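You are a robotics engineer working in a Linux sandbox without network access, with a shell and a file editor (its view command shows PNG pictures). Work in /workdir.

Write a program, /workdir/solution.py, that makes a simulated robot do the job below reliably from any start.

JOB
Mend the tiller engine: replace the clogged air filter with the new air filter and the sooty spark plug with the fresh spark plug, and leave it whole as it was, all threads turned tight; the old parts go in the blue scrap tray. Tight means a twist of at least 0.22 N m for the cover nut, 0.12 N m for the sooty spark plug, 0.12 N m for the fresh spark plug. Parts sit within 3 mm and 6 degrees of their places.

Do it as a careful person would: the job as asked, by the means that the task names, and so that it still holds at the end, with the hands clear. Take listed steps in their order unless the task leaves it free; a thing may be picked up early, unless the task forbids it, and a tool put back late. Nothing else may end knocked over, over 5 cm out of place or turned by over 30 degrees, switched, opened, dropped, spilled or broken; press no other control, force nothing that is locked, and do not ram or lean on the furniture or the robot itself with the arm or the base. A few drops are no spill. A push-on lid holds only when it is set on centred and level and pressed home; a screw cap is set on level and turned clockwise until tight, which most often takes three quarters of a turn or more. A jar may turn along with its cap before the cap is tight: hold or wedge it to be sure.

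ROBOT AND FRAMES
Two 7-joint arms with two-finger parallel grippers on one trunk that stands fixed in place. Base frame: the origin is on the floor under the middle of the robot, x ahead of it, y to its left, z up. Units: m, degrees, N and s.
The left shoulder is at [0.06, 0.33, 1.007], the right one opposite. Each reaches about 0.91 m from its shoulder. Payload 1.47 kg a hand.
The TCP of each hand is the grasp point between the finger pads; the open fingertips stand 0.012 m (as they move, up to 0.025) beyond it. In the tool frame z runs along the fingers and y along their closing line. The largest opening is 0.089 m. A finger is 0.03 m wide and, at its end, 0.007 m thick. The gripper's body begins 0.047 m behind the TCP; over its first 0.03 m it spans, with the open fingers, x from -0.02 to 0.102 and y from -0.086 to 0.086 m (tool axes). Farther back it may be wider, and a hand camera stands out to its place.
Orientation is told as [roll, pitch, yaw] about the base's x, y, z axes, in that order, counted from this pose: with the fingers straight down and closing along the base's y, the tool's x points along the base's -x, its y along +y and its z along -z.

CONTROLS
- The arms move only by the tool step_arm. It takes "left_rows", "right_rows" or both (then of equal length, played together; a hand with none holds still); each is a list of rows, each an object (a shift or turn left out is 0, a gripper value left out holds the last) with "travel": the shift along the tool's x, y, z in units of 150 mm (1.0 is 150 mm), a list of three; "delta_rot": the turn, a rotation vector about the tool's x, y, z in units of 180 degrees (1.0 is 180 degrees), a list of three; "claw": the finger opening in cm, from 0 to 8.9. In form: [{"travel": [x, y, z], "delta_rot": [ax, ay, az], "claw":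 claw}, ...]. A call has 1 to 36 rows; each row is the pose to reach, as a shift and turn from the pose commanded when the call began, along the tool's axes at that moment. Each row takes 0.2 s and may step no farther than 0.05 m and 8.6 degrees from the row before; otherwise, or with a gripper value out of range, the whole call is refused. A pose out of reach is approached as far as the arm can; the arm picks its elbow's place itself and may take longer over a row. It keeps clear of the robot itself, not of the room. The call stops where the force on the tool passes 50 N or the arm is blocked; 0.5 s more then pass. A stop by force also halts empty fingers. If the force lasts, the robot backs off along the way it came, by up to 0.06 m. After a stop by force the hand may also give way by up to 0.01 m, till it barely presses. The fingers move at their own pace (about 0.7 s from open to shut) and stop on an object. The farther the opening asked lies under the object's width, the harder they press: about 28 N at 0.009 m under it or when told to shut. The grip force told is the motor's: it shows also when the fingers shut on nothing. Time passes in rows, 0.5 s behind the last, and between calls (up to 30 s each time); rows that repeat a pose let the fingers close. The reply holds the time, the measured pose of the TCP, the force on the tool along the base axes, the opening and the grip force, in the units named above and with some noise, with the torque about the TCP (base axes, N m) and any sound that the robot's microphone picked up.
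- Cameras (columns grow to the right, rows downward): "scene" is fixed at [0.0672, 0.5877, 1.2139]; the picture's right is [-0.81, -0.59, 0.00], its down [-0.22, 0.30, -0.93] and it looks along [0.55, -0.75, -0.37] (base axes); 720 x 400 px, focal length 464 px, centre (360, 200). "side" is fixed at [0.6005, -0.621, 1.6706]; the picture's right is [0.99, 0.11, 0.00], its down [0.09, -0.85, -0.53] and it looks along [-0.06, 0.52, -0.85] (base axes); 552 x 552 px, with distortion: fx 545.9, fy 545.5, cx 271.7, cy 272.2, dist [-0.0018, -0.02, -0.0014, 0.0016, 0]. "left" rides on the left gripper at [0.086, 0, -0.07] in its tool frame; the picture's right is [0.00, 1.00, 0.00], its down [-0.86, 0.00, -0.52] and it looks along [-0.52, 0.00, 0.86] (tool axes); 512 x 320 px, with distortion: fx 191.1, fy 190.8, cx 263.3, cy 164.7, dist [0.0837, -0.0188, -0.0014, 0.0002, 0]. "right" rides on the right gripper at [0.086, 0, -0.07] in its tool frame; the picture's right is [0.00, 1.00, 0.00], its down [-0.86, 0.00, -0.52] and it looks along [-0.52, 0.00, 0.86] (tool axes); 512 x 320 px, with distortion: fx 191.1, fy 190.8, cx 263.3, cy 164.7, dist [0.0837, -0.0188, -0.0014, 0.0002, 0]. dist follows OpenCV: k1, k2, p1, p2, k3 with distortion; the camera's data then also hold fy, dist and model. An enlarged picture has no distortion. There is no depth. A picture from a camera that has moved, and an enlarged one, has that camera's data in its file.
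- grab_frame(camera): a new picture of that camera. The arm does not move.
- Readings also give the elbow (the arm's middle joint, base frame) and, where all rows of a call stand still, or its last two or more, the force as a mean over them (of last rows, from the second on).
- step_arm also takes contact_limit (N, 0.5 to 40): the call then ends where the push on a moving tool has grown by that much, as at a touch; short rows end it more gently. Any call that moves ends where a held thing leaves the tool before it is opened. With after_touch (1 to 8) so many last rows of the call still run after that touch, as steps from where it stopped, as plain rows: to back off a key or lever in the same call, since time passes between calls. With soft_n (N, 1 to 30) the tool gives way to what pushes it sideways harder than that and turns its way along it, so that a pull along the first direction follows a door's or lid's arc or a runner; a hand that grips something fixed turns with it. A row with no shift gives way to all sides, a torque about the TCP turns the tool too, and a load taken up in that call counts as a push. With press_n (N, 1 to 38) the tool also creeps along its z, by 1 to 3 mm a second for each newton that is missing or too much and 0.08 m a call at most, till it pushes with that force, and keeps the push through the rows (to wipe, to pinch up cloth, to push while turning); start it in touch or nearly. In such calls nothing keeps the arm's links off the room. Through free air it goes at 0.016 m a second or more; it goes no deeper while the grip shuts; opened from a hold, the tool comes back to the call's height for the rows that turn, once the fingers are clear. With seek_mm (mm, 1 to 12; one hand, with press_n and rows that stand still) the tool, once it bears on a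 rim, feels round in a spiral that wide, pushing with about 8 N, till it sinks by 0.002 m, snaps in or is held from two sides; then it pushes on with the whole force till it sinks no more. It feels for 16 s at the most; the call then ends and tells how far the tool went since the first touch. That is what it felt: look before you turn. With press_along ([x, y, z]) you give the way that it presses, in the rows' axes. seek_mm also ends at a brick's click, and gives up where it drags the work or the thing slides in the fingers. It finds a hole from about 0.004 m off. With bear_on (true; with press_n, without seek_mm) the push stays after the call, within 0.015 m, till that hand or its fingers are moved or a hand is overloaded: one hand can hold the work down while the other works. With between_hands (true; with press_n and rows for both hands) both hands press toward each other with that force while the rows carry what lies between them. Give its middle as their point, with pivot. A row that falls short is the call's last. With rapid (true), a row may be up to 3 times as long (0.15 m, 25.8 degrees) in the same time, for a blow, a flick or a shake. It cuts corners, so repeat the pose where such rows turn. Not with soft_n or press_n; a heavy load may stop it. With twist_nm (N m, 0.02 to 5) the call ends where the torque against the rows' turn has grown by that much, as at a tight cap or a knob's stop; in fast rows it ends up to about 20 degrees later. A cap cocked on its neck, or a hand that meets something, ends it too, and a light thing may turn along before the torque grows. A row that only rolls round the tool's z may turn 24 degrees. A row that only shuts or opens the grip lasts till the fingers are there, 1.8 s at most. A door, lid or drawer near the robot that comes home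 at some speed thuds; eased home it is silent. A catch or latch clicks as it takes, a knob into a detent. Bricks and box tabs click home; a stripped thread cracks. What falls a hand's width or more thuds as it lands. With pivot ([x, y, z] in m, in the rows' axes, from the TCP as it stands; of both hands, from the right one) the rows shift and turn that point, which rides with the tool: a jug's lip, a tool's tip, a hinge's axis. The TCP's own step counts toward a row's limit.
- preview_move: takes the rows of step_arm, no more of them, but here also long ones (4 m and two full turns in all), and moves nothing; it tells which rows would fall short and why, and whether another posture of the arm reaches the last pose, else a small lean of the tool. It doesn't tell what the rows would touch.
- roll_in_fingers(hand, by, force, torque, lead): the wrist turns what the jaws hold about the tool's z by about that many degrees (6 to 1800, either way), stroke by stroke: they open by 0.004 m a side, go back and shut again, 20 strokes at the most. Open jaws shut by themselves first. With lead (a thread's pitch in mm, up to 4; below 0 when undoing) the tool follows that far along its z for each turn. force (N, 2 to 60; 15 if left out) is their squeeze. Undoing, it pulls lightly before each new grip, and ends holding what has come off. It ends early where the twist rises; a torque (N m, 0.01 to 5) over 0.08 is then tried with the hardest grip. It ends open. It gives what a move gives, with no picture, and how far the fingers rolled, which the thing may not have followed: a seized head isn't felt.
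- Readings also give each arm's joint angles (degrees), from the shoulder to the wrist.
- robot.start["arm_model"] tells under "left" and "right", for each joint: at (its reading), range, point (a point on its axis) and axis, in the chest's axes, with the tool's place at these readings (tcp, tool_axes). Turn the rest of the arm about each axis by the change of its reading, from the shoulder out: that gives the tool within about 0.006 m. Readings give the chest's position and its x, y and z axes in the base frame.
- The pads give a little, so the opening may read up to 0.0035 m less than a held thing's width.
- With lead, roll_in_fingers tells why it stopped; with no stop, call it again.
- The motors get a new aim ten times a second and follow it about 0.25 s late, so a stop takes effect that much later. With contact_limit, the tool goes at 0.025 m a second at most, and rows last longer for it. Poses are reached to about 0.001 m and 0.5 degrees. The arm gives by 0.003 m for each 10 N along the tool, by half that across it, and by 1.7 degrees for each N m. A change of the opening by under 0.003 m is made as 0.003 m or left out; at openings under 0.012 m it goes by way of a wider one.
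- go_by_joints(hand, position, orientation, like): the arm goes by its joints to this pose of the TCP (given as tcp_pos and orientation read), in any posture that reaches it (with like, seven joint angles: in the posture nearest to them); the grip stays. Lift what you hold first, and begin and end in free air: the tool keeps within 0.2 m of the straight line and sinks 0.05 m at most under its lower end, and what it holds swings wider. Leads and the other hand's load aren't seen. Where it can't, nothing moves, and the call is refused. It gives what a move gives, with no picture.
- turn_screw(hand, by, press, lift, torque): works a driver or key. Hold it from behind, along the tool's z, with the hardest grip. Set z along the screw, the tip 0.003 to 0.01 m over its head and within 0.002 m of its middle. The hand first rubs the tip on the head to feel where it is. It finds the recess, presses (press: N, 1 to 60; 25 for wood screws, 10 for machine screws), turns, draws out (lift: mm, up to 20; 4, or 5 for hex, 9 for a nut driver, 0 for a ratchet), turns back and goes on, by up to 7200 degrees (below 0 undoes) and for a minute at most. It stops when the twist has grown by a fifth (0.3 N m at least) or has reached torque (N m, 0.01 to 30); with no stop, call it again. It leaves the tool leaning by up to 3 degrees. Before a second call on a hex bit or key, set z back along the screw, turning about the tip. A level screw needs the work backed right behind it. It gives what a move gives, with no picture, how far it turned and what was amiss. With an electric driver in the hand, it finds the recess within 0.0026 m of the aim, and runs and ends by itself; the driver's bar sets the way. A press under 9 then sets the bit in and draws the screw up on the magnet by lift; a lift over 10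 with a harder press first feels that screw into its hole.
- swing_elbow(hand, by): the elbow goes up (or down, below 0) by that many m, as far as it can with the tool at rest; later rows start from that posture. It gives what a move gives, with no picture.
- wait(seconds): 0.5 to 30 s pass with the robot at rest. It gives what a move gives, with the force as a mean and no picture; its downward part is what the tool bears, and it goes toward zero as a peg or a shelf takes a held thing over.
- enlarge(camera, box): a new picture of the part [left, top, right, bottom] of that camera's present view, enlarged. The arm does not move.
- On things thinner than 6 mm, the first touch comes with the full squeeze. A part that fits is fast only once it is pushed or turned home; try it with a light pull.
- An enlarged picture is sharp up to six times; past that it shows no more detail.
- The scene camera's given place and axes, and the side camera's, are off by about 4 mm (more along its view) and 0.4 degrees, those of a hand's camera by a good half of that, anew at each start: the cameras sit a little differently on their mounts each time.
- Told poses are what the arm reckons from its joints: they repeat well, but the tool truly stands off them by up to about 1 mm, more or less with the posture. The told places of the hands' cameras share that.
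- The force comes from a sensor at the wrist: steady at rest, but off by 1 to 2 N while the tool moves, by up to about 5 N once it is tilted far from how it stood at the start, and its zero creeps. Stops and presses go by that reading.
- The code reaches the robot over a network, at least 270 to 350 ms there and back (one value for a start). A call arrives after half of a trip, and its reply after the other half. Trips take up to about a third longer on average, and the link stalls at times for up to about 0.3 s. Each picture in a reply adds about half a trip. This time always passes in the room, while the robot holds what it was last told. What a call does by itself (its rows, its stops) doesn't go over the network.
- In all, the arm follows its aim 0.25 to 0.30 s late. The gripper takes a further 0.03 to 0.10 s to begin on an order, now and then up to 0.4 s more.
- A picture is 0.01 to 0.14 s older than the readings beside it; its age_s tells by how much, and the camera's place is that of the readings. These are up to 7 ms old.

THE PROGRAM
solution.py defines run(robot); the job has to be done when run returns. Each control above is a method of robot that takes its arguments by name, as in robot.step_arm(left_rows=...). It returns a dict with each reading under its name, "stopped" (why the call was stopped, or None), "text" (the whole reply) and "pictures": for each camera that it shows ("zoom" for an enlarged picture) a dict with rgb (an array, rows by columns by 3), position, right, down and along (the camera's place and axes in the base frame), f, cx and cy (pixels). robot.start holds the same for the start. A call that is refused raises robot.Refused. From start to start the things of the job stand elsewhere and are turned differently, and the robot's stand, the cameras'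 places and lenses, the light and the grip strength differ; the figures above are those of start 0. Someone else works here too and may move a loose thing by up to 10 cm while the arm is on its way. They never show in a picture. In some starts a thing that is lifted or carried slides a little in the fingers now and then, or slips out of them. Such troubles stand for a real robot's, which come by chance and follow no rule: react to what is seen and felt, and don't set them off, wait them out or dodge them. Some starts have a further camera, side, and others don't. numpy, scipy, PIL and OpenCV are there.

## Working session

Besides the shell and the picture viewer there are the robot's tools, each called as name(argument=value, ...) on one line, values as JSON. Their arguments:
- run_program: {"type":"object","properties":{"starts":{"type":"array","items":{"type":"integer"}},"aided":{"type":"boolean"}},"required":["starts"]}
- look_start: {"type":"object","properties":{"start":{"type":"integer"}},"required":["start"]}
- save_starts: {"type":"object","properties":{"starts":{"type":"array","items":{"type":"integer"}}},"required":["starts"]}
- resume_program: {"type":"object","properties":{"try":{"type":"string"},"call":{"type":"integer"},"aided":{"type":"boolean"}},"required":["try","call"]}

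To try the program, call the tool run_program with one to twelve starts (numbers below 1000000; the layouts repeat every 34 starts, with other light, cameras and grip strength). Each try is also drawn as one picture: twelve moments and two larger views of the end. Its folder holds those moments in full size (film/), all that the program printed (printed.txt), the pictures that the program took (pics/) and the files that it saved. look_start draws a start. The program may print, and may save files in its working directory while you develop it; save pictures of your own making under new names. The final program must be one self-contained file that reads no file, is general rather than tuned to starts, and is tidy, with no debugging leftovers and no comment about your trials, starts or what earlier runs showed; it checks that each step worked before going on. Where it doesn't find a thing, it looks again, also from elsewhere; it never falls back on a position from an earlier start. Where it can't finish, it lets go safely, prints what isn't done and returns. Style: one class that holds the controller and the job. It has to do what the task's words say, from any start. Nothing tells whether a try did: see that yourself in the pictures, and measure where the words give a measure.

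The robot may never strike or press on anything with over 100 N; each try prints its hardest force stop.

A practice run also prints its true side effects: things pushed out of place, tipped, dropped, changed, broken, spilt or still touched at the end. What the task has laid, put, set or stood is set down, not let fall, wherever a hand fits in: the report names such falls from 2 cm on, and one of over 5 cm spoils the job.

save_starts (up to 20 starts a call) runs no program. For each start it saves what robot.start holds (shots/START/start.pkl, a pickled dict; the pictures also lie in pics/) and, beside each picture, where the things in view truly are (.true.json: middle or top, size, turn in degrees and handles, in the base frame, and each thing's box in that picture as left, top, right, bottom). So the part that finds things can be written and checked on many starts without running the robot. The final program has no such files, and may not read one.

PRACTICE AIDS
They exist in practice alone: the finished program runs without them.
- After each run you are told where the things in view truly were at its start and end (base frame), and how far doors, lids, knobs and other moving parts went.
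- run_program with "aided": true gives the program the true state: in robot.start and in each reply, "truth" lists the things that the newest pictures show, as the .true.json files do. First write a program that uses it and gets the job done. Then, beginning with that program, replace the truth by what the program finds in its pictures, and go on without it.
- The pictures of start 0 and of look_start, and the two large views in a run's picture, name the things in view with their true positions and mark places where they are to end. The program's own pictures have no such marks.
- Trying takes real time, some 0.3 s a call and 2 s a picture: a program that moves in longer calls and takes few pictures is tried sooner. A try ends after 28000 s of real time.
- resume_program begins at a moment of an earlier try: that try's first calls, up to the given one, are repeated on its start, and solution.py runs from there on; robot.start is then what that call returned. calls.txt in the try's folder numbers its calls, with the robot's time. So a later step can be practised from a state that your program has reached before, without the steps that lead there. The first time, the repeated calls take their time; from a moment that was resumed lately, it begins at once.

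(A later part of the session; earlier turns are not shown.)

run_program(starts=[152,153,154,155,156,157,158,159,160,161,162,163])

```text
start 152: the program ran to its end; ended at 918 s after 528 calls; force stops 0; side effects: none; picture: runs/045_start152/film.png
truly, at the start (base frame, m): new air filter middle [0.621, -0.275, 0.764], turned 94.0 degrees; air cleaner cover middle [0.6, -0.032, 0.865], turned -90.0 degrees; fresh spark plug middle [0.468, -0.1, 0.749], turned 18.0 degrees; cover nut middle [0.6, -0.032, 0.909], turned -90.0 degrees; sooty spark plug middle [0.6, 0.088, 0.895], turned -90.0 degrees; blue scrap tray top [0.61, 0.32, 0.744], turned -90.0 degrees
truly, at the end (base frame, m): new air filter middle [0.6, -0.032, 0.856], turned 117.0 degrees; air cleaner cover middle [0.6, -0.032, 0.865], turned -90.0 degrees; fresh spark plug middle [0.6, 0.088, 0.895], turned -52.0 degrees; cover nut middle [0.6, -0.032, 0.909], turned -100.0 degrees; clogged air filter middle [0.642, 0.265, 0.768], turned -100.0 degrees; sooty spark plug middle [0.591, 0.306, 0.753], turned -85.0 degrees; blue scrap tray top [0.61, 0.32, 0.744], turned -90.0 degrees; leaflet middle [0.845, 0.109, 0.873], turned -85.0 degrees; scrap tray middle [0.61, 0.32, 0.755], turned -90.0 degrees
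The engine is mended.

start 153: the program ran to its end; ended at 952 s after 513 calls; force stops 0; side effects: none; picture: runs/045_start153/film.png
truly, at the start (base frame, m): new air filter middle [0.462, -0.052, 0.764], turned 173.0 degrees; air cleaner cover middle [0.6, -0.082, 0.865], turned -90.0 degrees; fresh spark plug middle [0.699, -0.204, 0.749], turned -95.0 degrees; cover nut middle [0.6, -0.082, 0.909], turned -90.0 degrees; sooty spark plug middle [0.6, 0.038, 0.895], turned -90.0 degrees; blue scrap tray top [0.61, 0.27, 0.744], turned -90.0 degrees
truly, at the end (base frame, m): new air filter middle [0.6, -0.082, 0.856], turned 163.0 degrees; air cleaner cover middle [0.599, -0.082, 0.865], turned -89.0 degrees; fresh spark plug middle [0.6, 0.038, 0.895], turned -56.0 degrees; cover nut middle [0.6, -0.082, 0.909], turned -101.0 degrees; clogged air filter middle [0.643, 0.213, 0.768], turned -88.0 degrees; sooty spark plug middle [0.587, 0.267, 0.753], turned 124.0 degrees; blue scrap tray top [0.61, 0.27, 0.744], turned -90.0 degrees; scrap tray middle [0.61, 0.27, 0.755], turned -90.0 degrees
Searching, since the fresh plug has slipped from the fingers.
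The engine is mended.

start 154: the program ran to its end; ended at 924 s after 497 calls; force stops 0; side effects: none; picture: runs/045_start154/film.png
truly, at the start (base frame, m): new air filter middle [0.486, -0.061, 0.764], turned -45.0 degrees; air cleaner cover middle [0.6, -0.032, 0.865], turned -90.0 degrees; fresh spark plug middle [0.679, -0.264, 0.749], turned -64.0 degrees; cover nut middle [0.6, -0.032, 0.909], turned -90.0 degrees; sooty spark plug middle [0.6, 0.088, 0.895], turned -90.0 degrees; blue scrap tray top [0.61, 0.32, 0.744], turned -90.0 degrees
truly, at the end (base frame, m): new air filter middle [0.6, -0.032, 0.856], turned -49.0 degrees; air cleaner cover middle [0.599, -0.033, 0.865], turned -90.0 degrees; fresh spark plug middle [0.6, 0.088, 0.895], turned -52.0 degrees; cover nut middle [0.6, -0.032, 0.909], turned -97.0 degrees; clogged air filter middle [0.643, 0.267, 0.768], turned -99.0 degrees; sooty spark plug middle [0.588, 0.307, 0.753], turned -88.0 degrees; blue scrap tray top [0.61, 0.32, 0.744], turned -90.0 degrees; scrap tray middle [0.61, 0.32, 0.755], turned -90.0 degrees; leaflet middle [0.88, 0.155, 0.873], turned -90.0 degrees
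The engine is mended.

start 155: the program ran to its end; ended at 972 s after 557 calls; force stops 0; side effects: none; picture: runs/045_start155/film.png
truly, at the start (base frame, m): new air filter middle [0.484, -0.171, 0.764], turned 123.0 degrees; air cleaner cover middle [0.6, -0.132, 0.865], turned -90.0 degrees; fresh spark plug middle [0.64, -0.223, 0.749], turned 138.0 degrees; cover nut middle [0.6, -0.132, 0.909], turned -90.0 degrees; sooty spark plug middle [0.6, -0.012, 0.895], turned -90.0 degrees; blue scrap tray top [0.61, 0.22, 0.744], turned -90.0 degrees
truly, at the end (base frame, m): new air filter middle [0.601, -0.131, 0.856], turned 122.0 degrees; air cleaner cover middle [0.599, -0.133, 0.865], turned -27.0 degrees; fresh spark plug middle [0.6, -0.012, 0.895], turned -60.0 degrees; cover nut middle [0.6, -0.132, 0.909], turned -107.0 degrees; clogged air filter middle [0.643, 0.162, 0.768], turned -60.0 degrees; sooty spark plug middle [0.589, 0.206, 0.753], turned -91.0 degrees; blue scrap tray top [0.61, 0.22, 0.744], turned -90.0 degrees; scrap tray middle [0.61, 0.22, 0.755], turned -90.0 degrees
Searching, since the cover has slipped from the fingers.
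The engine is mended.

start 156: the program ran to its end; ended at 714 s after 422 calls; force stops 0; side effects: none; picture: runs/045_start156/film.png
truly, at the start (base frame, m): new air filter middle [0.569, -0.447, 0.764], turned -48.0 degrees; air cleaner cover middle [0.6, -0.182, 0.865], turned -90.0 degrees; fresh spark plug middle [0.687, -0.382, 0.749], turned 164.0 degrees; cover nut middle [0.6, -0.182, 0.909], turned -90.0 degrees; sooty spark plug middle [0.6, -0.062, 0.895], turned -90.0 degrees; blue scrap tray top [0.61, 0.17, 0.744], turned -90.0 degrees
truly, at the end (base frame, m): new air filter middle [0.599, -0.183, 0.856], turned -20.0 degrees; air cleaner cover middle [0.599, -0.182, 0.865], turned -90.0 degrees; fresh spark plug middle [0.687, -0.382, 0.749], turned 164.0 degrees; cover nut middle [0.6, -0.182, 0.909], turned -115.0 degrees; clogged air filter middle [0.574, 0.222, 0.768], turned -44.0 degrees; sooty spark plug middle [0.6, -0.062, 0.901], turned 175.0 degrees; blue scrap tray top [0.61, 0.17, 0.744], turned -90.0 degrees; scrap tray middle [0.61, 0.17, 0.755], turned -90.0 degrees; leaflet middle [0.868, 0.047, 0.873], turned -72.0 degrees
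Searching, since the clogged filter has slipped from the fingers.
Stopped: lost the grip on the sooty plug.
Not done: scrap the sooty plug.
Not done: fit the fresh plug.

start 157: the program ran to its end; ended at 889 s after 491 calls; force stops 0; side effects: none; picture: runs/045_start157/film.png
truly, at the start (base frame, m): new air filter middle [0.757, -0.249, 0.764], turned 121.0 degrees; air cleaner cover middle [0.6, -0.132, 0.865], turned -90.0 degrees; fresh spark plug middle [0.486, -0.098, 0.749], turned -7.0 degrees; cover nut middle [0.6, -0.132, 0.909], turned -90.0 degrees; sooty spark plug middle [0.6, -0.012, 0.895], turned -90.0 degrees; blue scrap tray top [0.61, 0.22, 0.744], turned -90.0 degrees
truly, at the end (base frame, m): new air filter middle [0.601, -0.132, 0.856], turned 132.0 degrees; air cleaner cover middle [0.6, -0.132, 0.865], turned 0.0 degrees; fresh spark plug middle [0.6, -0.012, 0.895], turned -59.0 degrees; cover nut middle [0.6, -0.132, 0.909], turned -106.0 degrees; clogged air filter middle [0.643, 0.163, 0.768], turned -60.0 degrees; sooty spark plug middle [0.589, 0.205, 0.753], turned -96.0 degrees; blue scrap tray top [0.61, 0.22, 0.744], turned -90.0 degrees; scrap tray middle [0.61, 0.22, 0.755], turned -90.0 degrees
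Searching, since the cover has slipped from the fingers.
The engine is mended.

start 158: the program ran to its end; ended at 991 s after 547 calls; force stops 0; side effects: none; picture: runs/045_start158/film.png
truly, at the start (base frame, m): new air filter middle [0.735, -0.273, 0.764], turned 58.0 degrees; air cleaner cover middle [0.6, -0.132, 0.865], turned -90.0 degrees; fresh spark plug middle [0.513, -0.213, 0.749], turned 159.0 degrees; cover nut middle [0.6, -0.132, 0.909], turned -90.0 degrees; sooty spark plug middle [0.6, -0.012, 0.895], turned -90.0 degrees; blue scrap tray top [0.61, 0.22, 0.744], turned -90.0 degrees
truly, at the end (base frame, m): new air filter middle [0.6, -0.131, 0.856], turned 74.0 degrees; air cleaner cover middle [0.601, -0.131, 0.865], turned -90.0 degrees; fresh spark plug middle [0.6, -0.012, 0.895], turned -59.0 degrees; cover nut middle [0.6, -0.132, 0.909], turned -107.0 degrees; clogged air filter middle [0.642, 0.162, 0.768], turned -60.0 degrees; sooty spark plug middle [0.588, 0.207, 0.753], turned -85.0 degrees; blue scrap tray top [0.61, 0.22, 0.744], turned -90.0 degrees; scrap tray middle [0.61, 0.22, 0.755], turned -90.0 degrees
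The engine is mended.

start 159: the program ran to its end; ended at 1029 s after 547 calls; force stops 0; side effects: none; picture: runs/045_start159/film.png
truly, at the start (base frame, m): new air filter middle [0.576, -0.302, 0.764], turned -143.0 degrees; air cleaner cover middle [0.6, -0.082, 0.865], turned -90.0 degrees; fresh spark plug middle [0.623, -0.221, 0.749], turned -135.0 degrees; cover nut middle [0.6, -0.082, 0.909], turned -90.0 degrees; sooty spark plug middle [0.6, 0.038, 0.895], turned -90.0 degrees; blue scrap tray top [0.61, 0.27, 0.744], turned -90.0 degrees
truly, at the end (base frame, m): new air filter middle [0.6, -0.083, 0.856], turned -119.0 degrees; air cleaner cover middle [0.599, -0.083, 0.865], turned 1.0 degrees; fresh spark plug middle [0.6, 0.038, 0.895], turned -56.0 degrees; cover nut middle [0.6, -0.082, 0.909], turned -104.0 degrees; clogged air filter middle [0.642, 0.217, 0.768], turned -52.0 degrees; sooty spark plug middle [0.58, 0.248, 0.753], turned -62.0 degrees; blue scrap tray top [0.61, 0.27, 0.744], turned -90.0 degrees; scrap tray middle [0.61, 0.27, 0.755], turned -90.0 degrees; leaflet middle [0.913, 0.017, 0.873], turned -75.0 degrees
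Searching, since the cover has slipped from the fingers.
Searching, since the clogged filter has slipped from the fingers.
Searching, since the clogged filter has slipped from the fingers.
The engine is mended.

start 160: the program ran to its end; ended at 960 s after 540 calls; force stops 0; side effects: none; picture: runs/045_start160/film.png
truly, at the start (base frame, m): new air filter middle [0.748, -0.121, 0.764], turned 168.0 degrees; air cleaner cover middle [0.6, -0.032, 0.865], turned -90.0 degrees; fresh spark plug middle [0.691, -0.23, 0.749], turned 66.0 degrees; cover nut middle [0.6, -0.032, 0.909], turned -90.0 degrees; sooty spark plug middle [0.6, 0.088, 0.895], turned -90.0 degrees; blue scrap tray top [0.61, 0.32, 0.744], turned -90.0 degrees
truly, at the end (base frame, m): new air filter middle [0.6, -0.033, 0.856], turned -178.0 degrees; air cleaner cover middle [0.6, -0.032, 0.865], turned -90.0 degrees; fresh spark plug middle [0.6, 0.088, 0.895], turned -52.0 degrees; cover nut middle [0.6, -0.032, 0.909], turned -102.0 degrees; clogged air filter middle [0.629, 0.262, 0.768], turned -104.0 degrees; sooty spark plug middle [0.574, 0.316, 0.753], turned 155.0 degrees; blue scrap tray top [0.61, 0.32, 0.744], turned -90.0 degrees; scrap tray middle [0.61, 0.32, 0.755], turned -90.0 degrees; leaflet middle [0.885, 0.182, 0.873], turned -83.0 degrees
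The engine is mended.

start 161: the program ran to its end; ended at 921 s after 509 calls; force stops 0; side effects: none; picture: runs/045_start161/film.png
truly, at the start (base frame, m): new air filter middle [0.708, -0.339, 0.764], turned 107.0 degrees; air cleaner cover middle [0.6, -0.182, 0.865], turned -90.0 degrees; fresh spark plug middle [0.585, -0.294, 0.749], turned 12.0 degrees; cover nut middle [0.6, -0.182, 0.909], turned -90.0 degrees; sooty spark plug middle [0.6, -0.062, 0.895], turned -90.0 degrees; blue scrap tray top [0.61, 0.17, 0.744], turned -90.0 degrees
truly, at the end (base frame, m): new air filter middle [0.601, -0.181, 0.856], turned 123.0 degrees; air cleaner cover middle [0.601, -0.182, 0.865], turned -89.0 degrees; fresh spark plug middle [0.6, -0.062, 0.895], turned -4.0 degrees; cover nut middle [0.6, -0.182, 0.909], turned -110.0 degrees; clogged air filter middle [0.572, 0.22, 0.768], turned -63.0 degrees; sooty spark plug middle [0.582, 0.148, 0.753], turned 117.0 degrees; blue scrap tray top [0.61, 0.17, 0.744], turned -90.0 degrees; scrap tray middle [0.61, 0.17, 0.755], turned -90.0 degrees
The engine is mended.

start 162: the program ran to its end; ended at 990 s after 540 calls; force stops 0; side effects: none; picture: runs/045_start162/film.png
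truly, at the start (base frame, m): new air filter middle [0.652, -0.218, 0.764], turned 70.0 degrees; air cleaner cover middle [0.6, -0.082, 0.865], turned -90.0 degrees; fresh spark plug middle [0.543, -0.266, 0.749], turned 69.0 degrees; cover nut middle [0.6, -0.082, 0.909], turned -90.0 degrees; sooty spark plug middle [0.6, 0.038, 0.895], turned -90.0 degrees; blue scrap tray top [0.61, 0.27, 0.744], turned -90.0 degrees
truly, at the end (base frame, m): new air filter middle [0.6, -0.082, 0.856], turned 84.0 degrees; air cleaner cover middle [0.6, -0.082, 0.865], turned -85.0 degrees; fresh spark plug middle [0.6, 0.038, 0.895], turned -55.0 degrees; cover nut middle [0.6, -0.082, 0.909], turned -101.0 degrees; clogged air filter middle [0.646, 0.213, 0.768], turned -83.0 degrees; sooty spark plug middle [0.589, 0.264, 0.753], turned 123.0 degrees; blue scrap tray top [0.61, 0.27, 0.744], turned -90.0 degrees; scrap tray middle [0.61, 0.27, 0.755], turned -90.0 degrees; leaflet middle [0.894, 0.02, 0.873], turned -78.0 degrees
Searching, since the cover has slipped from the fingers.
The engine is mended.

start 163: the program ran to its end; ended at 975 s after 551 calls; force stops 0; side effects: none; picture: runs/045_start163/film.png
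truly, at the start (base frame, m): new air filter middle [0.747, -0.117, 0.764], turned 158.0 degrees; air cleaner cover middle [0.6, -0.032, 0.865], turned -90.0 degrees; fresh spark plug middle [0.525, -0.214, 0.749], turned 94.0 degrees; cover nut middle [0.6, -0.032, 0.909], turned -90.0 degrees; sooty spark plug middle [0.6, 0.088, 0.895], turned -90.0 degrees; blue scrap tray top [0.61, 0.32, 0.744], turned -90.0 degrees
truly, at the end (base frame, m): new air filter middle [0.6, -0.032, 0.856], turned 172.0 degrees; air cleaner cover middle [0.6, -0.033, 0.865], turned -90.0 degrees; fresh spark plug middle [0.6, 0.088, 0.895], turned -52.0 degrees; cover nut middle [0.6, -0.032, 0.909], turned -99.0 degrees; clogged air filter middle [0.642, 0.266, 0.768], turned -98.0 degrees; sooty spark plug middle [0.584, 0.317, 0.753], turned 126.0 degrees; blue scrap tray top [0.61, 0.32, 0.744], turned -90.0 degrees; scrap tray middle [0.61, 0.32, 0.755], turned -90.0 degrees; leaflet middle [0.913, 0.074, 0.873], turned -88.0 degrees
The engine is mended.
```

```bash
cd /workdir; python - <<'E'
for s,a,b in ((156,372,423),(161,385,440)):
    r=[l.split() for l in open(f'/workdir/runs/045_start{s}/calls.txt')]
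    print(s,' '.join(f"{x[0]}:{x[3][:2]}{float(x[1])-float(p[1]):.1f}" for p,x in zip(r[a-1:b-1],r[a:b])))
E
ls runs/045_start156/pics | tail -6; ls runs/045_start156/film; grep -A22 "step 6" runs/036_start128/log.txt | grep -v rests | cut -c1-100 | head -14; grep -h "free sooty" runs/03[456]_*/log.txt | awk '{printf "%d ", $6}'; echo; for d in runs/03[456]_*; do awk '/step 6/{f=1} /free sooty/{f=0} f&&/shut/{printf "%s ",$4}' $d/log.txt; echo -n "| "; done
```

```text
156 373:st1.0 374:st1.2 375:st3.6 376:st1.0 377:st1.0 378:st1.1 379:st1.3 380:st1.4 381:st2.3 382:st2.2 383:st1.6 384:st1.0 385:st1.2 386:st3.6 387:st1.2 388:st2.2 389:st2.3 390:st1.5 391:st1.0 392:st1.2 393:st3.7 394:st1.0 395:st1.0 396:st1.0 397:st1.0 398:st1.4 399:st2.4 400:st2.2 401:st1.7 402:st1.0 403:st1.2 404:st3.6 405:st1.0 406:st1.0 407:st1.0 408:st1.0 409:st1.2 410:st2.3 411:st2.2 412:st2.6 413:st1.0 414:st1.8 415:st3.7 416:st1.0 417:st1.0 418:st1.0 419:st1.4 420:st1.2 421:pr0.4 422:st5.0
161 386:st1.0 387:st1.1 388:st1.5 389:st2.2 390:st2.3 391:st2.2 392:pr2.3 393:st6.6 394:gr0.3 395:en0.5 396:pr2.6 397:st1.2 398:st3.3 399:st2.7 400:st1.2 401:st1.5 402:gr0.3 403:en0.5 404:pr1.7 405:st5.5 406:gr0.3 407:en0.5 408:pr2.1 409:st1.8 410:gr0.4 411:en0.5 412:st3.5 413:st1.1 414:st1.0 415:st3.1 416:st2.2 417:st1.1 418:st1.8 419:st5.2 420:st1.3 421:st1.3 422:pr0.5 423:st3.5 424:gr0.3 425:en0.5 426:st2.1 427:st3.1 428:st1.0 429:st1.1 430:st1.0 431:st1.1 432:st2.2 433:st1.0 434:st1.3 435:pr0.5 436:st5.1 437:pr0.3 438:st3.1 439:st1.7 440:st1.2
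289_zoom.json
289_zoom.png
390_right.json
390_right.png
391_zoom.json
391_zoom.png
00_0s.png
01_32s.png
02_75s.png
03_98s.png
04_139s.png
05_173s.png
06_243s.png
07_302s.png
08_417s.png
09_520s.png
10_675s.png
11_714s.png
597 c339 step 6 sooty plug
603 c343   see sooty plug 1.92 at [600.  37. 894.] h 91 shift 2.2
615 c351   shut 20.8
627 c357   shut 20.8
641 c364   shut 20.8
659 c375   shut 20.8
676 c385   shut 20.8
690 c393   shut 20.8
704 c400   shut 20.8
710 c403 free sooty plug 2072.41 [600.15  37.39]
720 c407   see tray 1.08 at [606. 268. 754.] h 0 shift 2.2
730 c414   see sooty plug 1.65 at [588. 255. 749.] h [  98. -164.] shift 19.3
730 c414 step 7 fresh plug
739 c418   see block 2.28 at [ 549. -221.  751.] h 0 shift 0.7
2068 2078 2078 2056 2071 2078 2075 2079 2067 2078 2075 2077 2079 2068 2076 2075 2078 2068 2065 2069 2073 2074 2066 2072 2077 2077 2076 2096 2050 2077 2068 2069 2073 2069 2079 
21.1 20.9 20.9 20.9 20.9 20.9 20.9 | 20.9 20.9 20.9 20.9 20.9 20.9 20.9 | 20.8 20.8 20.8 20.8 20.8 20.8 20.8 | 21.2 20.9 20.9 20.9 20.9 20.9 20.9 | 20.9 20.9 20.9 20.9 20.9 20.9 20.9 | 20.9 20.9 20.9 20.9 20.9 20.9 20.9 | 21.2 20.9 20.9 20.9 20.9 20.9 20.9 | 21.1 20.7 20.7 20.7 20.7 20.7 20.7 | 21.2 20.9 20.9 20.9 20.9 20.9 20.9 | 20.7 20.7 20.7 20.7 20.7 20.7 20.7 | 20.8 20.8 20.8 20.8 20.8 20.8 20.8 | 20.6 20.6 20.6 20.6 20.6 20.6 20.6 | 20.7 20.7 20.7 20.7 20.7 20.7 20.7 | 21.3 20.7 20.7 20.7 20.7 20.7 20.7 | 21.1 20.8 20.8 20.8 20.8 20.8 20.8 | 21.3 20.8 20.8 20.8 20.8 20.8 20.8 | 20.7 20.7 20.7 20.7 20.7 20.7 20.7 | 21.3 20.7 20.7 20.7 20.7 20.7 20.7 | 20.7 20.7 20.7 20.7 20.7 20.7 20.7 | | 20.7 20.7 20.7 20.7 20.7 20.7 20.7 | 20.8 20.8 20.8 20.8 20.8 20.8 20.8 | 21.3 20.7 20.7 20.7 20.7 20.7 20.7 | 20.7 20.7 20.7 20.7 20.7 20.7 20.7 | 20.8 20.8 20.8 20.8 20.8 20.8 20.8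 | 20.7 20.7 20.7 20.7 20.7 20.7 20.7 | 20.7 20.7 20.7 20.7 20.7 20.7 20.7 | 21.1 20.8 20.8 20.8 20.8 20.8 20.8 | 21.2 20.8 20.8 20.8 20.8 20.8 20.8 | 21.1 20.7 20.7 20.7 20.7 20.7 20.7 | 20.7 20.7 20.7 20.7 20.7 20.7 20.7 | 21.1 20.7 20.7 20.7 20.7 20.7 20.7 | 21.2 20.8 20.8 20.8 20.8 20.8 20.8 | 21.1 20.7 20.7 20.7 20.7 20.7 20.7 | 20.8 20.8 20.8 20.8 20.8 20.8 20.8 | 21.1 20.8 20.8 20.8 20.8 20.8 20.8 | 
```

View /workdir/runs/045_start156/film.png

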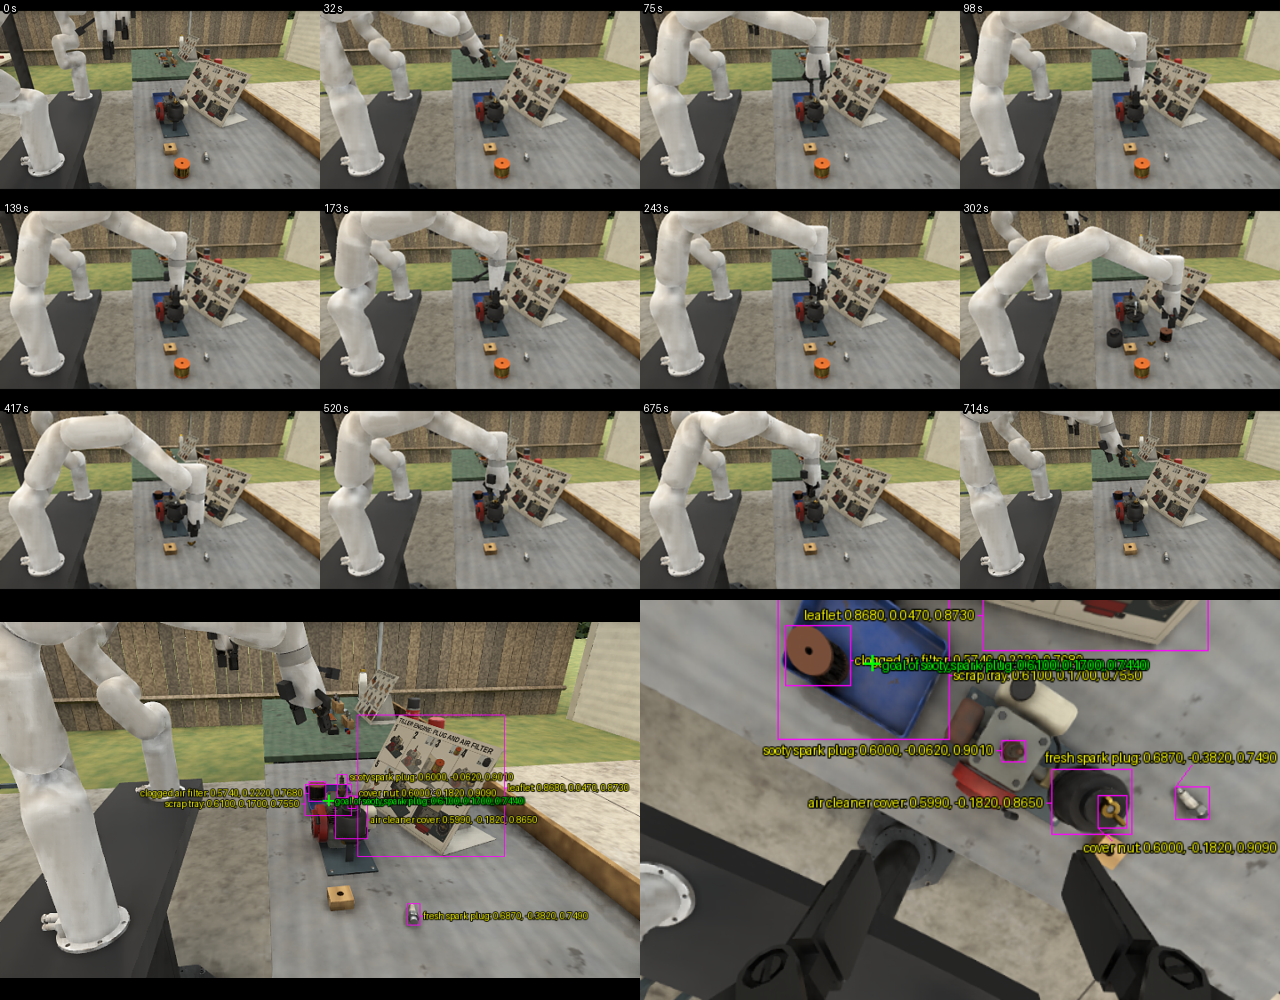

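```bash
cd /workdir; ls; ls dev | head -80; cmp solution.py dev/final_045.py && echo same; wc -l dev/core.py dev/eye.py dev/job.py solution.py
```

```text
dev
pics
runs
shots
solution.py
start0
aided.py
base.py
build.py
c1.py
core.py
core_019.py
core_024.py
core_027.py
core_030.py
core_033.py
core_036.py
core_037.py
core_045.py
data.py
devrun.py
e1.py
e10.py
e11.py
e12.py
e13.py
e14.py
e2.py
e3.py
e4.py
e5.py
e6.py
e7.py
e8.py
e9.py
eye.py
eye_036.py
eye_037.py
eye_045.py
final_033.py
final_037.py
final_045.py
g1.py
g2.py
job.py
job_033.py
job_036.py
job_037.py
job_045.py
lk.py
m1.png
m2.png
m_block.py
m_slip.py
m_slip2.py
m_slip3.py
m_survey.py
m_x.py
mont.py
o1.py
p1.py
p2.py
p3.py
p4.py
p5.py
p6.py
p7.py
p8.py
p9.py
summ.py
summ2.py
summ3.py
t1.py
t10.py
t11.py
t12.py
t13.py
t14.py
t15.py
t16.py
t17.py
t18.py
t2.py
t3.py
t4.py
t5.py
same
   998 dev/core.py
   175 dev/eye.py
   308 dev/job.py
  1466 solution.py
  2947 total
```

```bash
cd /workdir; cat dev/job.py
```

```text
    # ------------------------------------------------------------------ finding

    def look(self):
        """A new picture from the hand's camera."""
        if self.reading['time_s'] > PATIENCE:
            raise RuntimeError('the job takes too long')
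        picture = self.robot.grab_frame(camera=self.hand)['pictures'][self.hand]
        self.balance(picture)
        return picture

    def examine(self, picture, name, guess):
        """The score and pose of a thing near a guess, from an enlargement of the present view."""
        middle, size = self.middle(name, guess), np.array(picture['rgb'].shape[1::-1])
        radius = np.ptp(self.cloud(name), axis=0).max() / 2 + 22
        depth = max((middle - self.camera(picture)) @ picture['along'], 50)
        half = size * np.clip(radius * picture['f'] / depth / size[1], 1 / 12, 0.49)
        centre = np.clip(self.project(picture, middle), half, size - half)
        box = np.int32([centre - half, centre + half]).ravel().tolist()
        enlarged = self.robot.enlarge(camera=self.hand, box=box)['pictures']['zoom']
        if name in RESTS and middle[2] < self.bench + 43:
            others = self.rests(name, middle)
        else:
            others = self.cocked_covers() if name == COVER else []
        guesses = [guess, *(pose for pose in others if pose[2, 2] * guess[2, 2] < 0.99)]
        found = [self.recognise(enlarged, name, self.headings(name, pose), 18) for pose in guesses]
        if name == COVER and abs(guess[:2, 2] @ picture['along'][:2]) > 0.4:    # end on, its ends look alike
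            found = [match for match in found if match[1][:2, 2] @ guess[:2, 2] > -0.5]
        self.log('   rests', [(round(other[0], 2), *self.lean(other[1]).round().astype(int).tolist()) for other in found])
        return max(found, key=lambda match: match[0] + 0.08 * (match[1][:3, 2] @ guess[:3, 2] > 0.85))

    def confirm(self, picture, name, guesses, doubt=1.0):
        """Note a thing's place if it is seen near any of some guesses; more doubt asks for a better match."""
        best, place = doubt * SURE[name], None
        for guess in guesses:
            score, pose = self.examine(picture, name, guess)
            if name == NEW_PLUG and pose[2, 2] > 0.9 and pose[2, 3] > self.bench + 5:
                score += 0.3    # end on in a hole, little of its white shows
            if score > best and self.over_bench(self.middle(name, pose)):
                best, place = score, pose
            if best > 2 * SURE[name]:
                break
        if place is not None:
            self.places[name] = place
            if name in ROUND and self.on_seat(name):
                self.places[name] = self.seat(name)
            elif name == NEW_PLUG and self.apart(place, self.socket())[0] < 8 and place[2, 2] > 0.9:
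                place[:3, 3] = self.socket()[:3, 3]
        return place is not None

    def spot(self, name, guesses=(), doubt=1.35):
        """Look for a thing near some guesses and all over the bench in view; tell whether it is found."""
        picture = self.look()
        spots = self.beside(np.mgrid[-150:411:80, -420:461:80, :1].reshape(3, -1).T)
        likely = [pose for score, pose in self.candidates(picture, name, spots, 80) if score > SURE[name] / 2]
        return self.confirm(picture, name, [*guesses, *likely], doubt)

    def viewpoint(self, camera, pitch):
        """The hand's pose that has the camera look down from a point."""
        return self.drawn_in(self.frame(camera, self.bearing(camera), pitch) @ inv(self.frame(CAMERA)))

    def viewpoints(self, near):
        return [self.viewpoint(np.append(near[:2], self.bench) + offset, pitch) for offset, pitch in VIEWS]

    def search(self, name, near, guesses=()):
        """Look for a thing from one viewpoint after the other, starting over a likely spot."""
        self.places.pop(name, None)
        self.claw = self.claw if self.held else 89
        for doubt, view in itertools.product((1.35, 1.05), self.viewpoints(near)):
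            poses = self.route(view)
            if poses:
                if max(self.apart(view, self.pose())) > 3:
                    self.follow(poses)
                if self.spot(name, guesses, doubt):
                    return
        if name != LEAFLET:
            raise RuntimeError(f'the {name} is nowhere to be seen')

    def locate(self, name):
        """See where exactly a thing is; search for it if it is not where it was."""
        place = self.places[name]
        if not self.confirm(self.look(), name, [place]):
            self.search(name, self.middle(name, place), [place])

    def inspect(self, name, turns):
        """See a thing that stays put from close above, with the wrist at the first of some turns that will do."""
        spot = self.places[name][:3, 3] + (0, 0, HOLDS.get(name, [24])[0] + HOVER)
        for turn in turns:
            pose = self.frame(spot, self.bearing(spot) + turn)
            poses = self.within_reach(pose, 160) and self.route(pose)
            if poses:
                self.follow(poses)
                picture = self.look()
                if self.confirm(picture, name, [self.places[name]]):
                    return picture
        raise RuntimeError(f'the {name} is not to be seen from close by')

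    def recover(self, name):
        """Find a part that has slipped from the fingers: on the bench, or where it was being put or taken."""
        last = self.pose() @ self.in_hand
        self.log('DROP', name, last[:3, 3])
        sockets = [self.seat(name), *[self.socket()] * (name in PLUGS)]
        self.play(self.line(self.pose(), self.raised(self.pose(), HOVER)))
        near = [socket for socket in sockets if name not in PLUGS or norm((socket - last)[:2, 3]) < 60]
        self.search(name, last[:3, 3], near)

    def sight_engine(self, picture):
        """The score and pose of the best match for the engine in a picture of the bench."""
        self.balance(picture)
        spots = np.mgrid[450:851:100, -500:501:100, self.bench:self.bench + 1].reshape(3, -1).T
        found = [self.recognise(picture, ENGINE, self.headings(ENGINE, pose), 20)
                 for _, pose in self.candidates(picture, ENGINE, spots, 100)[:1]]
        return found[0] if found else (0, None)

    def find_engine(self):
        """Find the engine in the first pictures, or else from farther out."""
        found = []
        for self.hand in ('left', 'right'):
            found.append(self.sight_engine(self.robot.start['pictures'][self.hand]))
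        for self.hand, out in itertools.product(('right', 'left'), (0, 1, -1)):
            if max(score for score, _ in found) < SURE[ENGINE]:
                home = self.pose()
                self.slide(self.viewpoint(self.shoulder() + (480, 150 * out, 200), -30))
                found.append(self.sight_engine(self.look()))
                self.slide(home)
        score, pose = max(found, key=lambda match: match[0])
        if score < SURE[ENGINE]:
            raise RuntimeError('the engine is nowhere to be seen')
        self.places[ENGINE] = pose

    def gauge_engine(self):
        """Look down on the engine for its place, and take the bench's height from its size in the picture."""
        self.travel(self.viewpoint(self.beside((x, 160, 420)), -30) for x in (-20, -80, 40))
        picture = self.look()
        _, pose = self.recognise(picture, ENGINE, self.headings(ENGINE, self.places[ENGINE]), 60)
        sight = self.middle(ENGINE, pose) - self.camera(picture)
        guesses = [self.frame(sight * rise / sight[2]) @ pose for rise in range(-80, 81, 20)]
        score, self.places[ENGINE] = self.recognise(picture, ENGINE, guesses, 12)
        if score < SURE[ENGINE]:
            raise RuntimeError('the engine is not where it seemed to be')
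        self.bench = self.places[ENGINE][2, 3]
        self.places.update({name: self.seat(name) for name in (COVER, NUT, OLD_PLUG)})

    def calibrate(self):
        """See the nut from opposite sides and touch the cover beside it: that tells how the camera truly sits."""
        self.claw, sightings = HOLDS[NUT][2], []
        for turn in (180 - WRIST_TURN, -WRIST_TURN):
            picture = self.inspect(NUT, turn + np.array([0, 10, 20]))
            sightings.append((picture, self.middle(NUT, self.places[NUT])))
        nut = np.mean([seen for _, seen in sightings], 0)
        self.places[NUT][:2, 3] = nut[:2]
        grasp = self.turned_grasp(NUT, -1)
        self.travel([self.backed(grasp, 40)])
        self.settle(self.backed(grasp, 40))
        if not self.land(grasp, 30):
            raise RuntimeError('the cover is not felt where it is seen')
        rise = self.pose()[2, 3] - self.places[NUT][2, 3]
        self.withdraw()
        nut[2] += rise
        for picture, seen in sightings:
            true, seen = (np.array([nut, seen]) - self.camera(picture)) @ self.view_axes(picture).T
            self.mount += (true - seen * true[2] / seen[2]) / 2
        shift = self.frame(nut - self.middle(NUT, self.seat(NUT)))
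        self.log('calibrated', rise, self.mount, shift[:3, 3])
        self.places[NUT][:2, 3] = self.seat(NUT)[:2, 3]
        self.places = {name: shift @ place for name, place in self.places.items()}
        self.bench += rise

    def choose_hand(self):
        """Work with the hand that reaches both ends of the engine best; put the other aside."""
        spots = [self.raised(self.seat(COVER), 145), self.raised(self.seat(OLD_PLUG), 65)]
        front = self.frame(self.beside(WORKPLACE))

        def merit(hand):
            return min(-10, *(self.stretch(spot, hand)[0] for spot in spots)), self.stretch(front, hand)[0]

        for self.hand, aside in zip(sorted(('left', 'right'), key=merit), (True, False)):
            side = 1 if self.hand == 'left' else -1
            self.roll(-side * self.reading[self.hand + '_joint angles'][6])
            if aside:
                self.slide(self.frame(self.shoulder() + (240, 120 * side, 120), 27 * side))

    def survey(self):
        """Find everything on the bench."""
        self.find_engine()
        self.choose_hand()
        self.gauge_engine()
        for name in [name for name in (LEAFLET, TRAY) if not self.spot(name)]:
            self.search(name, self.beside((100, 120, 0)))
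        self.calibrate()
        for name in (BLOCK, NEW_FILTER, NEW_PLUG):
            self.search(name, self.beside(WORKPLACE))

    # ------------------------------------------------------------------ the job

    def remove(self, name):
        """Take a part off the engine and end holding it."""
        if name not in ROUND:
            self.unscrew(name)
        else:
            self.take(name)
            self.slide(self.raised(self.pose(), SEATS[name][1] + SPARE), 12)
        if name != OLD_PLUG:
            self.carry_low(self.pose(), self.gates(self.beside((0, -220, 0))))

    def pick_up(self, name):
        if self.on_engine(name):
            self.remove(name)
        else:
            self.take(name)

    def put_aside(self, name):
        if self.on_engine(name):
            self.remove(name)
            self.park()
            self.locate(name)
        return not self.on_engine(name)

    def scrap(self, name):
        self.places.setdefault(name, self.seat(name))
        if not self.in_tray(name):
            self.pick_up(name)
            if self.pose()[1, 3] < self.seat(OLD_PLUG)[1, 3] - 30:
                self.pass_engine(LANE)
            self.lay_in_tray()
            self.locate(name)
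        return self.in_tray(name)

    def fit(self, name):
        """Bring a part into the hand so that it hangs straight, and put it on the engine."""
        if name == NEW_PLUG and self.places[name][2, 2] < 0.9:
            self.claw = 60
            self.inspect(BLOCK, (0, 45, -45, 90, -90))
        for _ in range(9):
            self.pick_up(name)
            if self.in_hand[2, 2] > 0.995 and self.gripped_square(name):
                break
            if name == NEW_PLUG and self.by_waist():
                self.stand_in_block()
            elif name == NEW_PLUG and self.width() > 40:
                self.drag()
            else:
                self.park()
        else:
            raise RuntimeError(f'the {name} cannot be taken upright')
        if not (self.screw_in() if name in TIGHT else self.slip_on()):
            self.park()
        return self.on_seat(name)

    def do(self, step, name):
        """Do a step until it has worked; a part that slips from the fingers is found again."""
        for _ in range(5):
            try:
                if step(name):
                    return
            except InterruptedError as slip:
                print(f'Searching, since {slip}.')
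                self.recover(name)
        raise RuntimeError(f'the {name} does not get to its place')

    def attempt(self, step, name):
        """Tell whether a step got done; an old part that is off the engine but astray does not hold up the rest."""
        try:
            self.do(step, name)
        except RuntimeError as trouble:
            if name not in SCRAP or self.held or name in self.places and self.on_engine(name):
                raise
            self.log('FAILED', trouble)
            print(f'Going on, though {trouble}.')
            return False
        return True

    def rest(self):
        """Take the hand clear of the work."""
        self.claw = 89
        self.travel(self.viewpoints(self.beside((0, 160, 0))))

    def give_up(self):
        """Leave what is held on its thread or on the bench, and take the hand clear."""
        if self.held and self.held in TIGHT and self.apart(self.pose() @ self.in_hand, self.seat(self.held))[0] < 9:
            self.release(HOLDS[self.held][2])
        try:
            if self.held:
                self.park()
        finally:
            if ENGINE in self.places and not self.held:
                self.rest()

    def work(self):
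        """Do the whole job, or tell what is left of it."""
        steps = [(self.put_aside, NUT), (self.put_aside, COVER), (self.scrap, OLD_FILTER), (self.fit, NEW_FILTER),
                 (self.fit, COVER), (self.fit, NUT), (self.scrap, OLD_PLUG), (self.fit, NEW_PLUG)]
        troubles = (RuntimeError, InterruptedError, self.robot.Refused)
        try:
            self.survey()
            for step in steps.copy():
                if self.attempt(*step):
                    steps.remove(step)
            self.rest()
        except troubles as trouble:
            self.log('FAILED', trouble)
            print(f'Stopped: {trouble}.')
            try:
                self.give_up()
            except troubles as trouble:
                print(f'The hand is not clear: {trouble}.')
        undone = [f"Not done: {step.__name__.replace('_', ' ')} the {name}." for step, name in steps]
        print('\n'.join(undone) or 'The engine is mended.')
```

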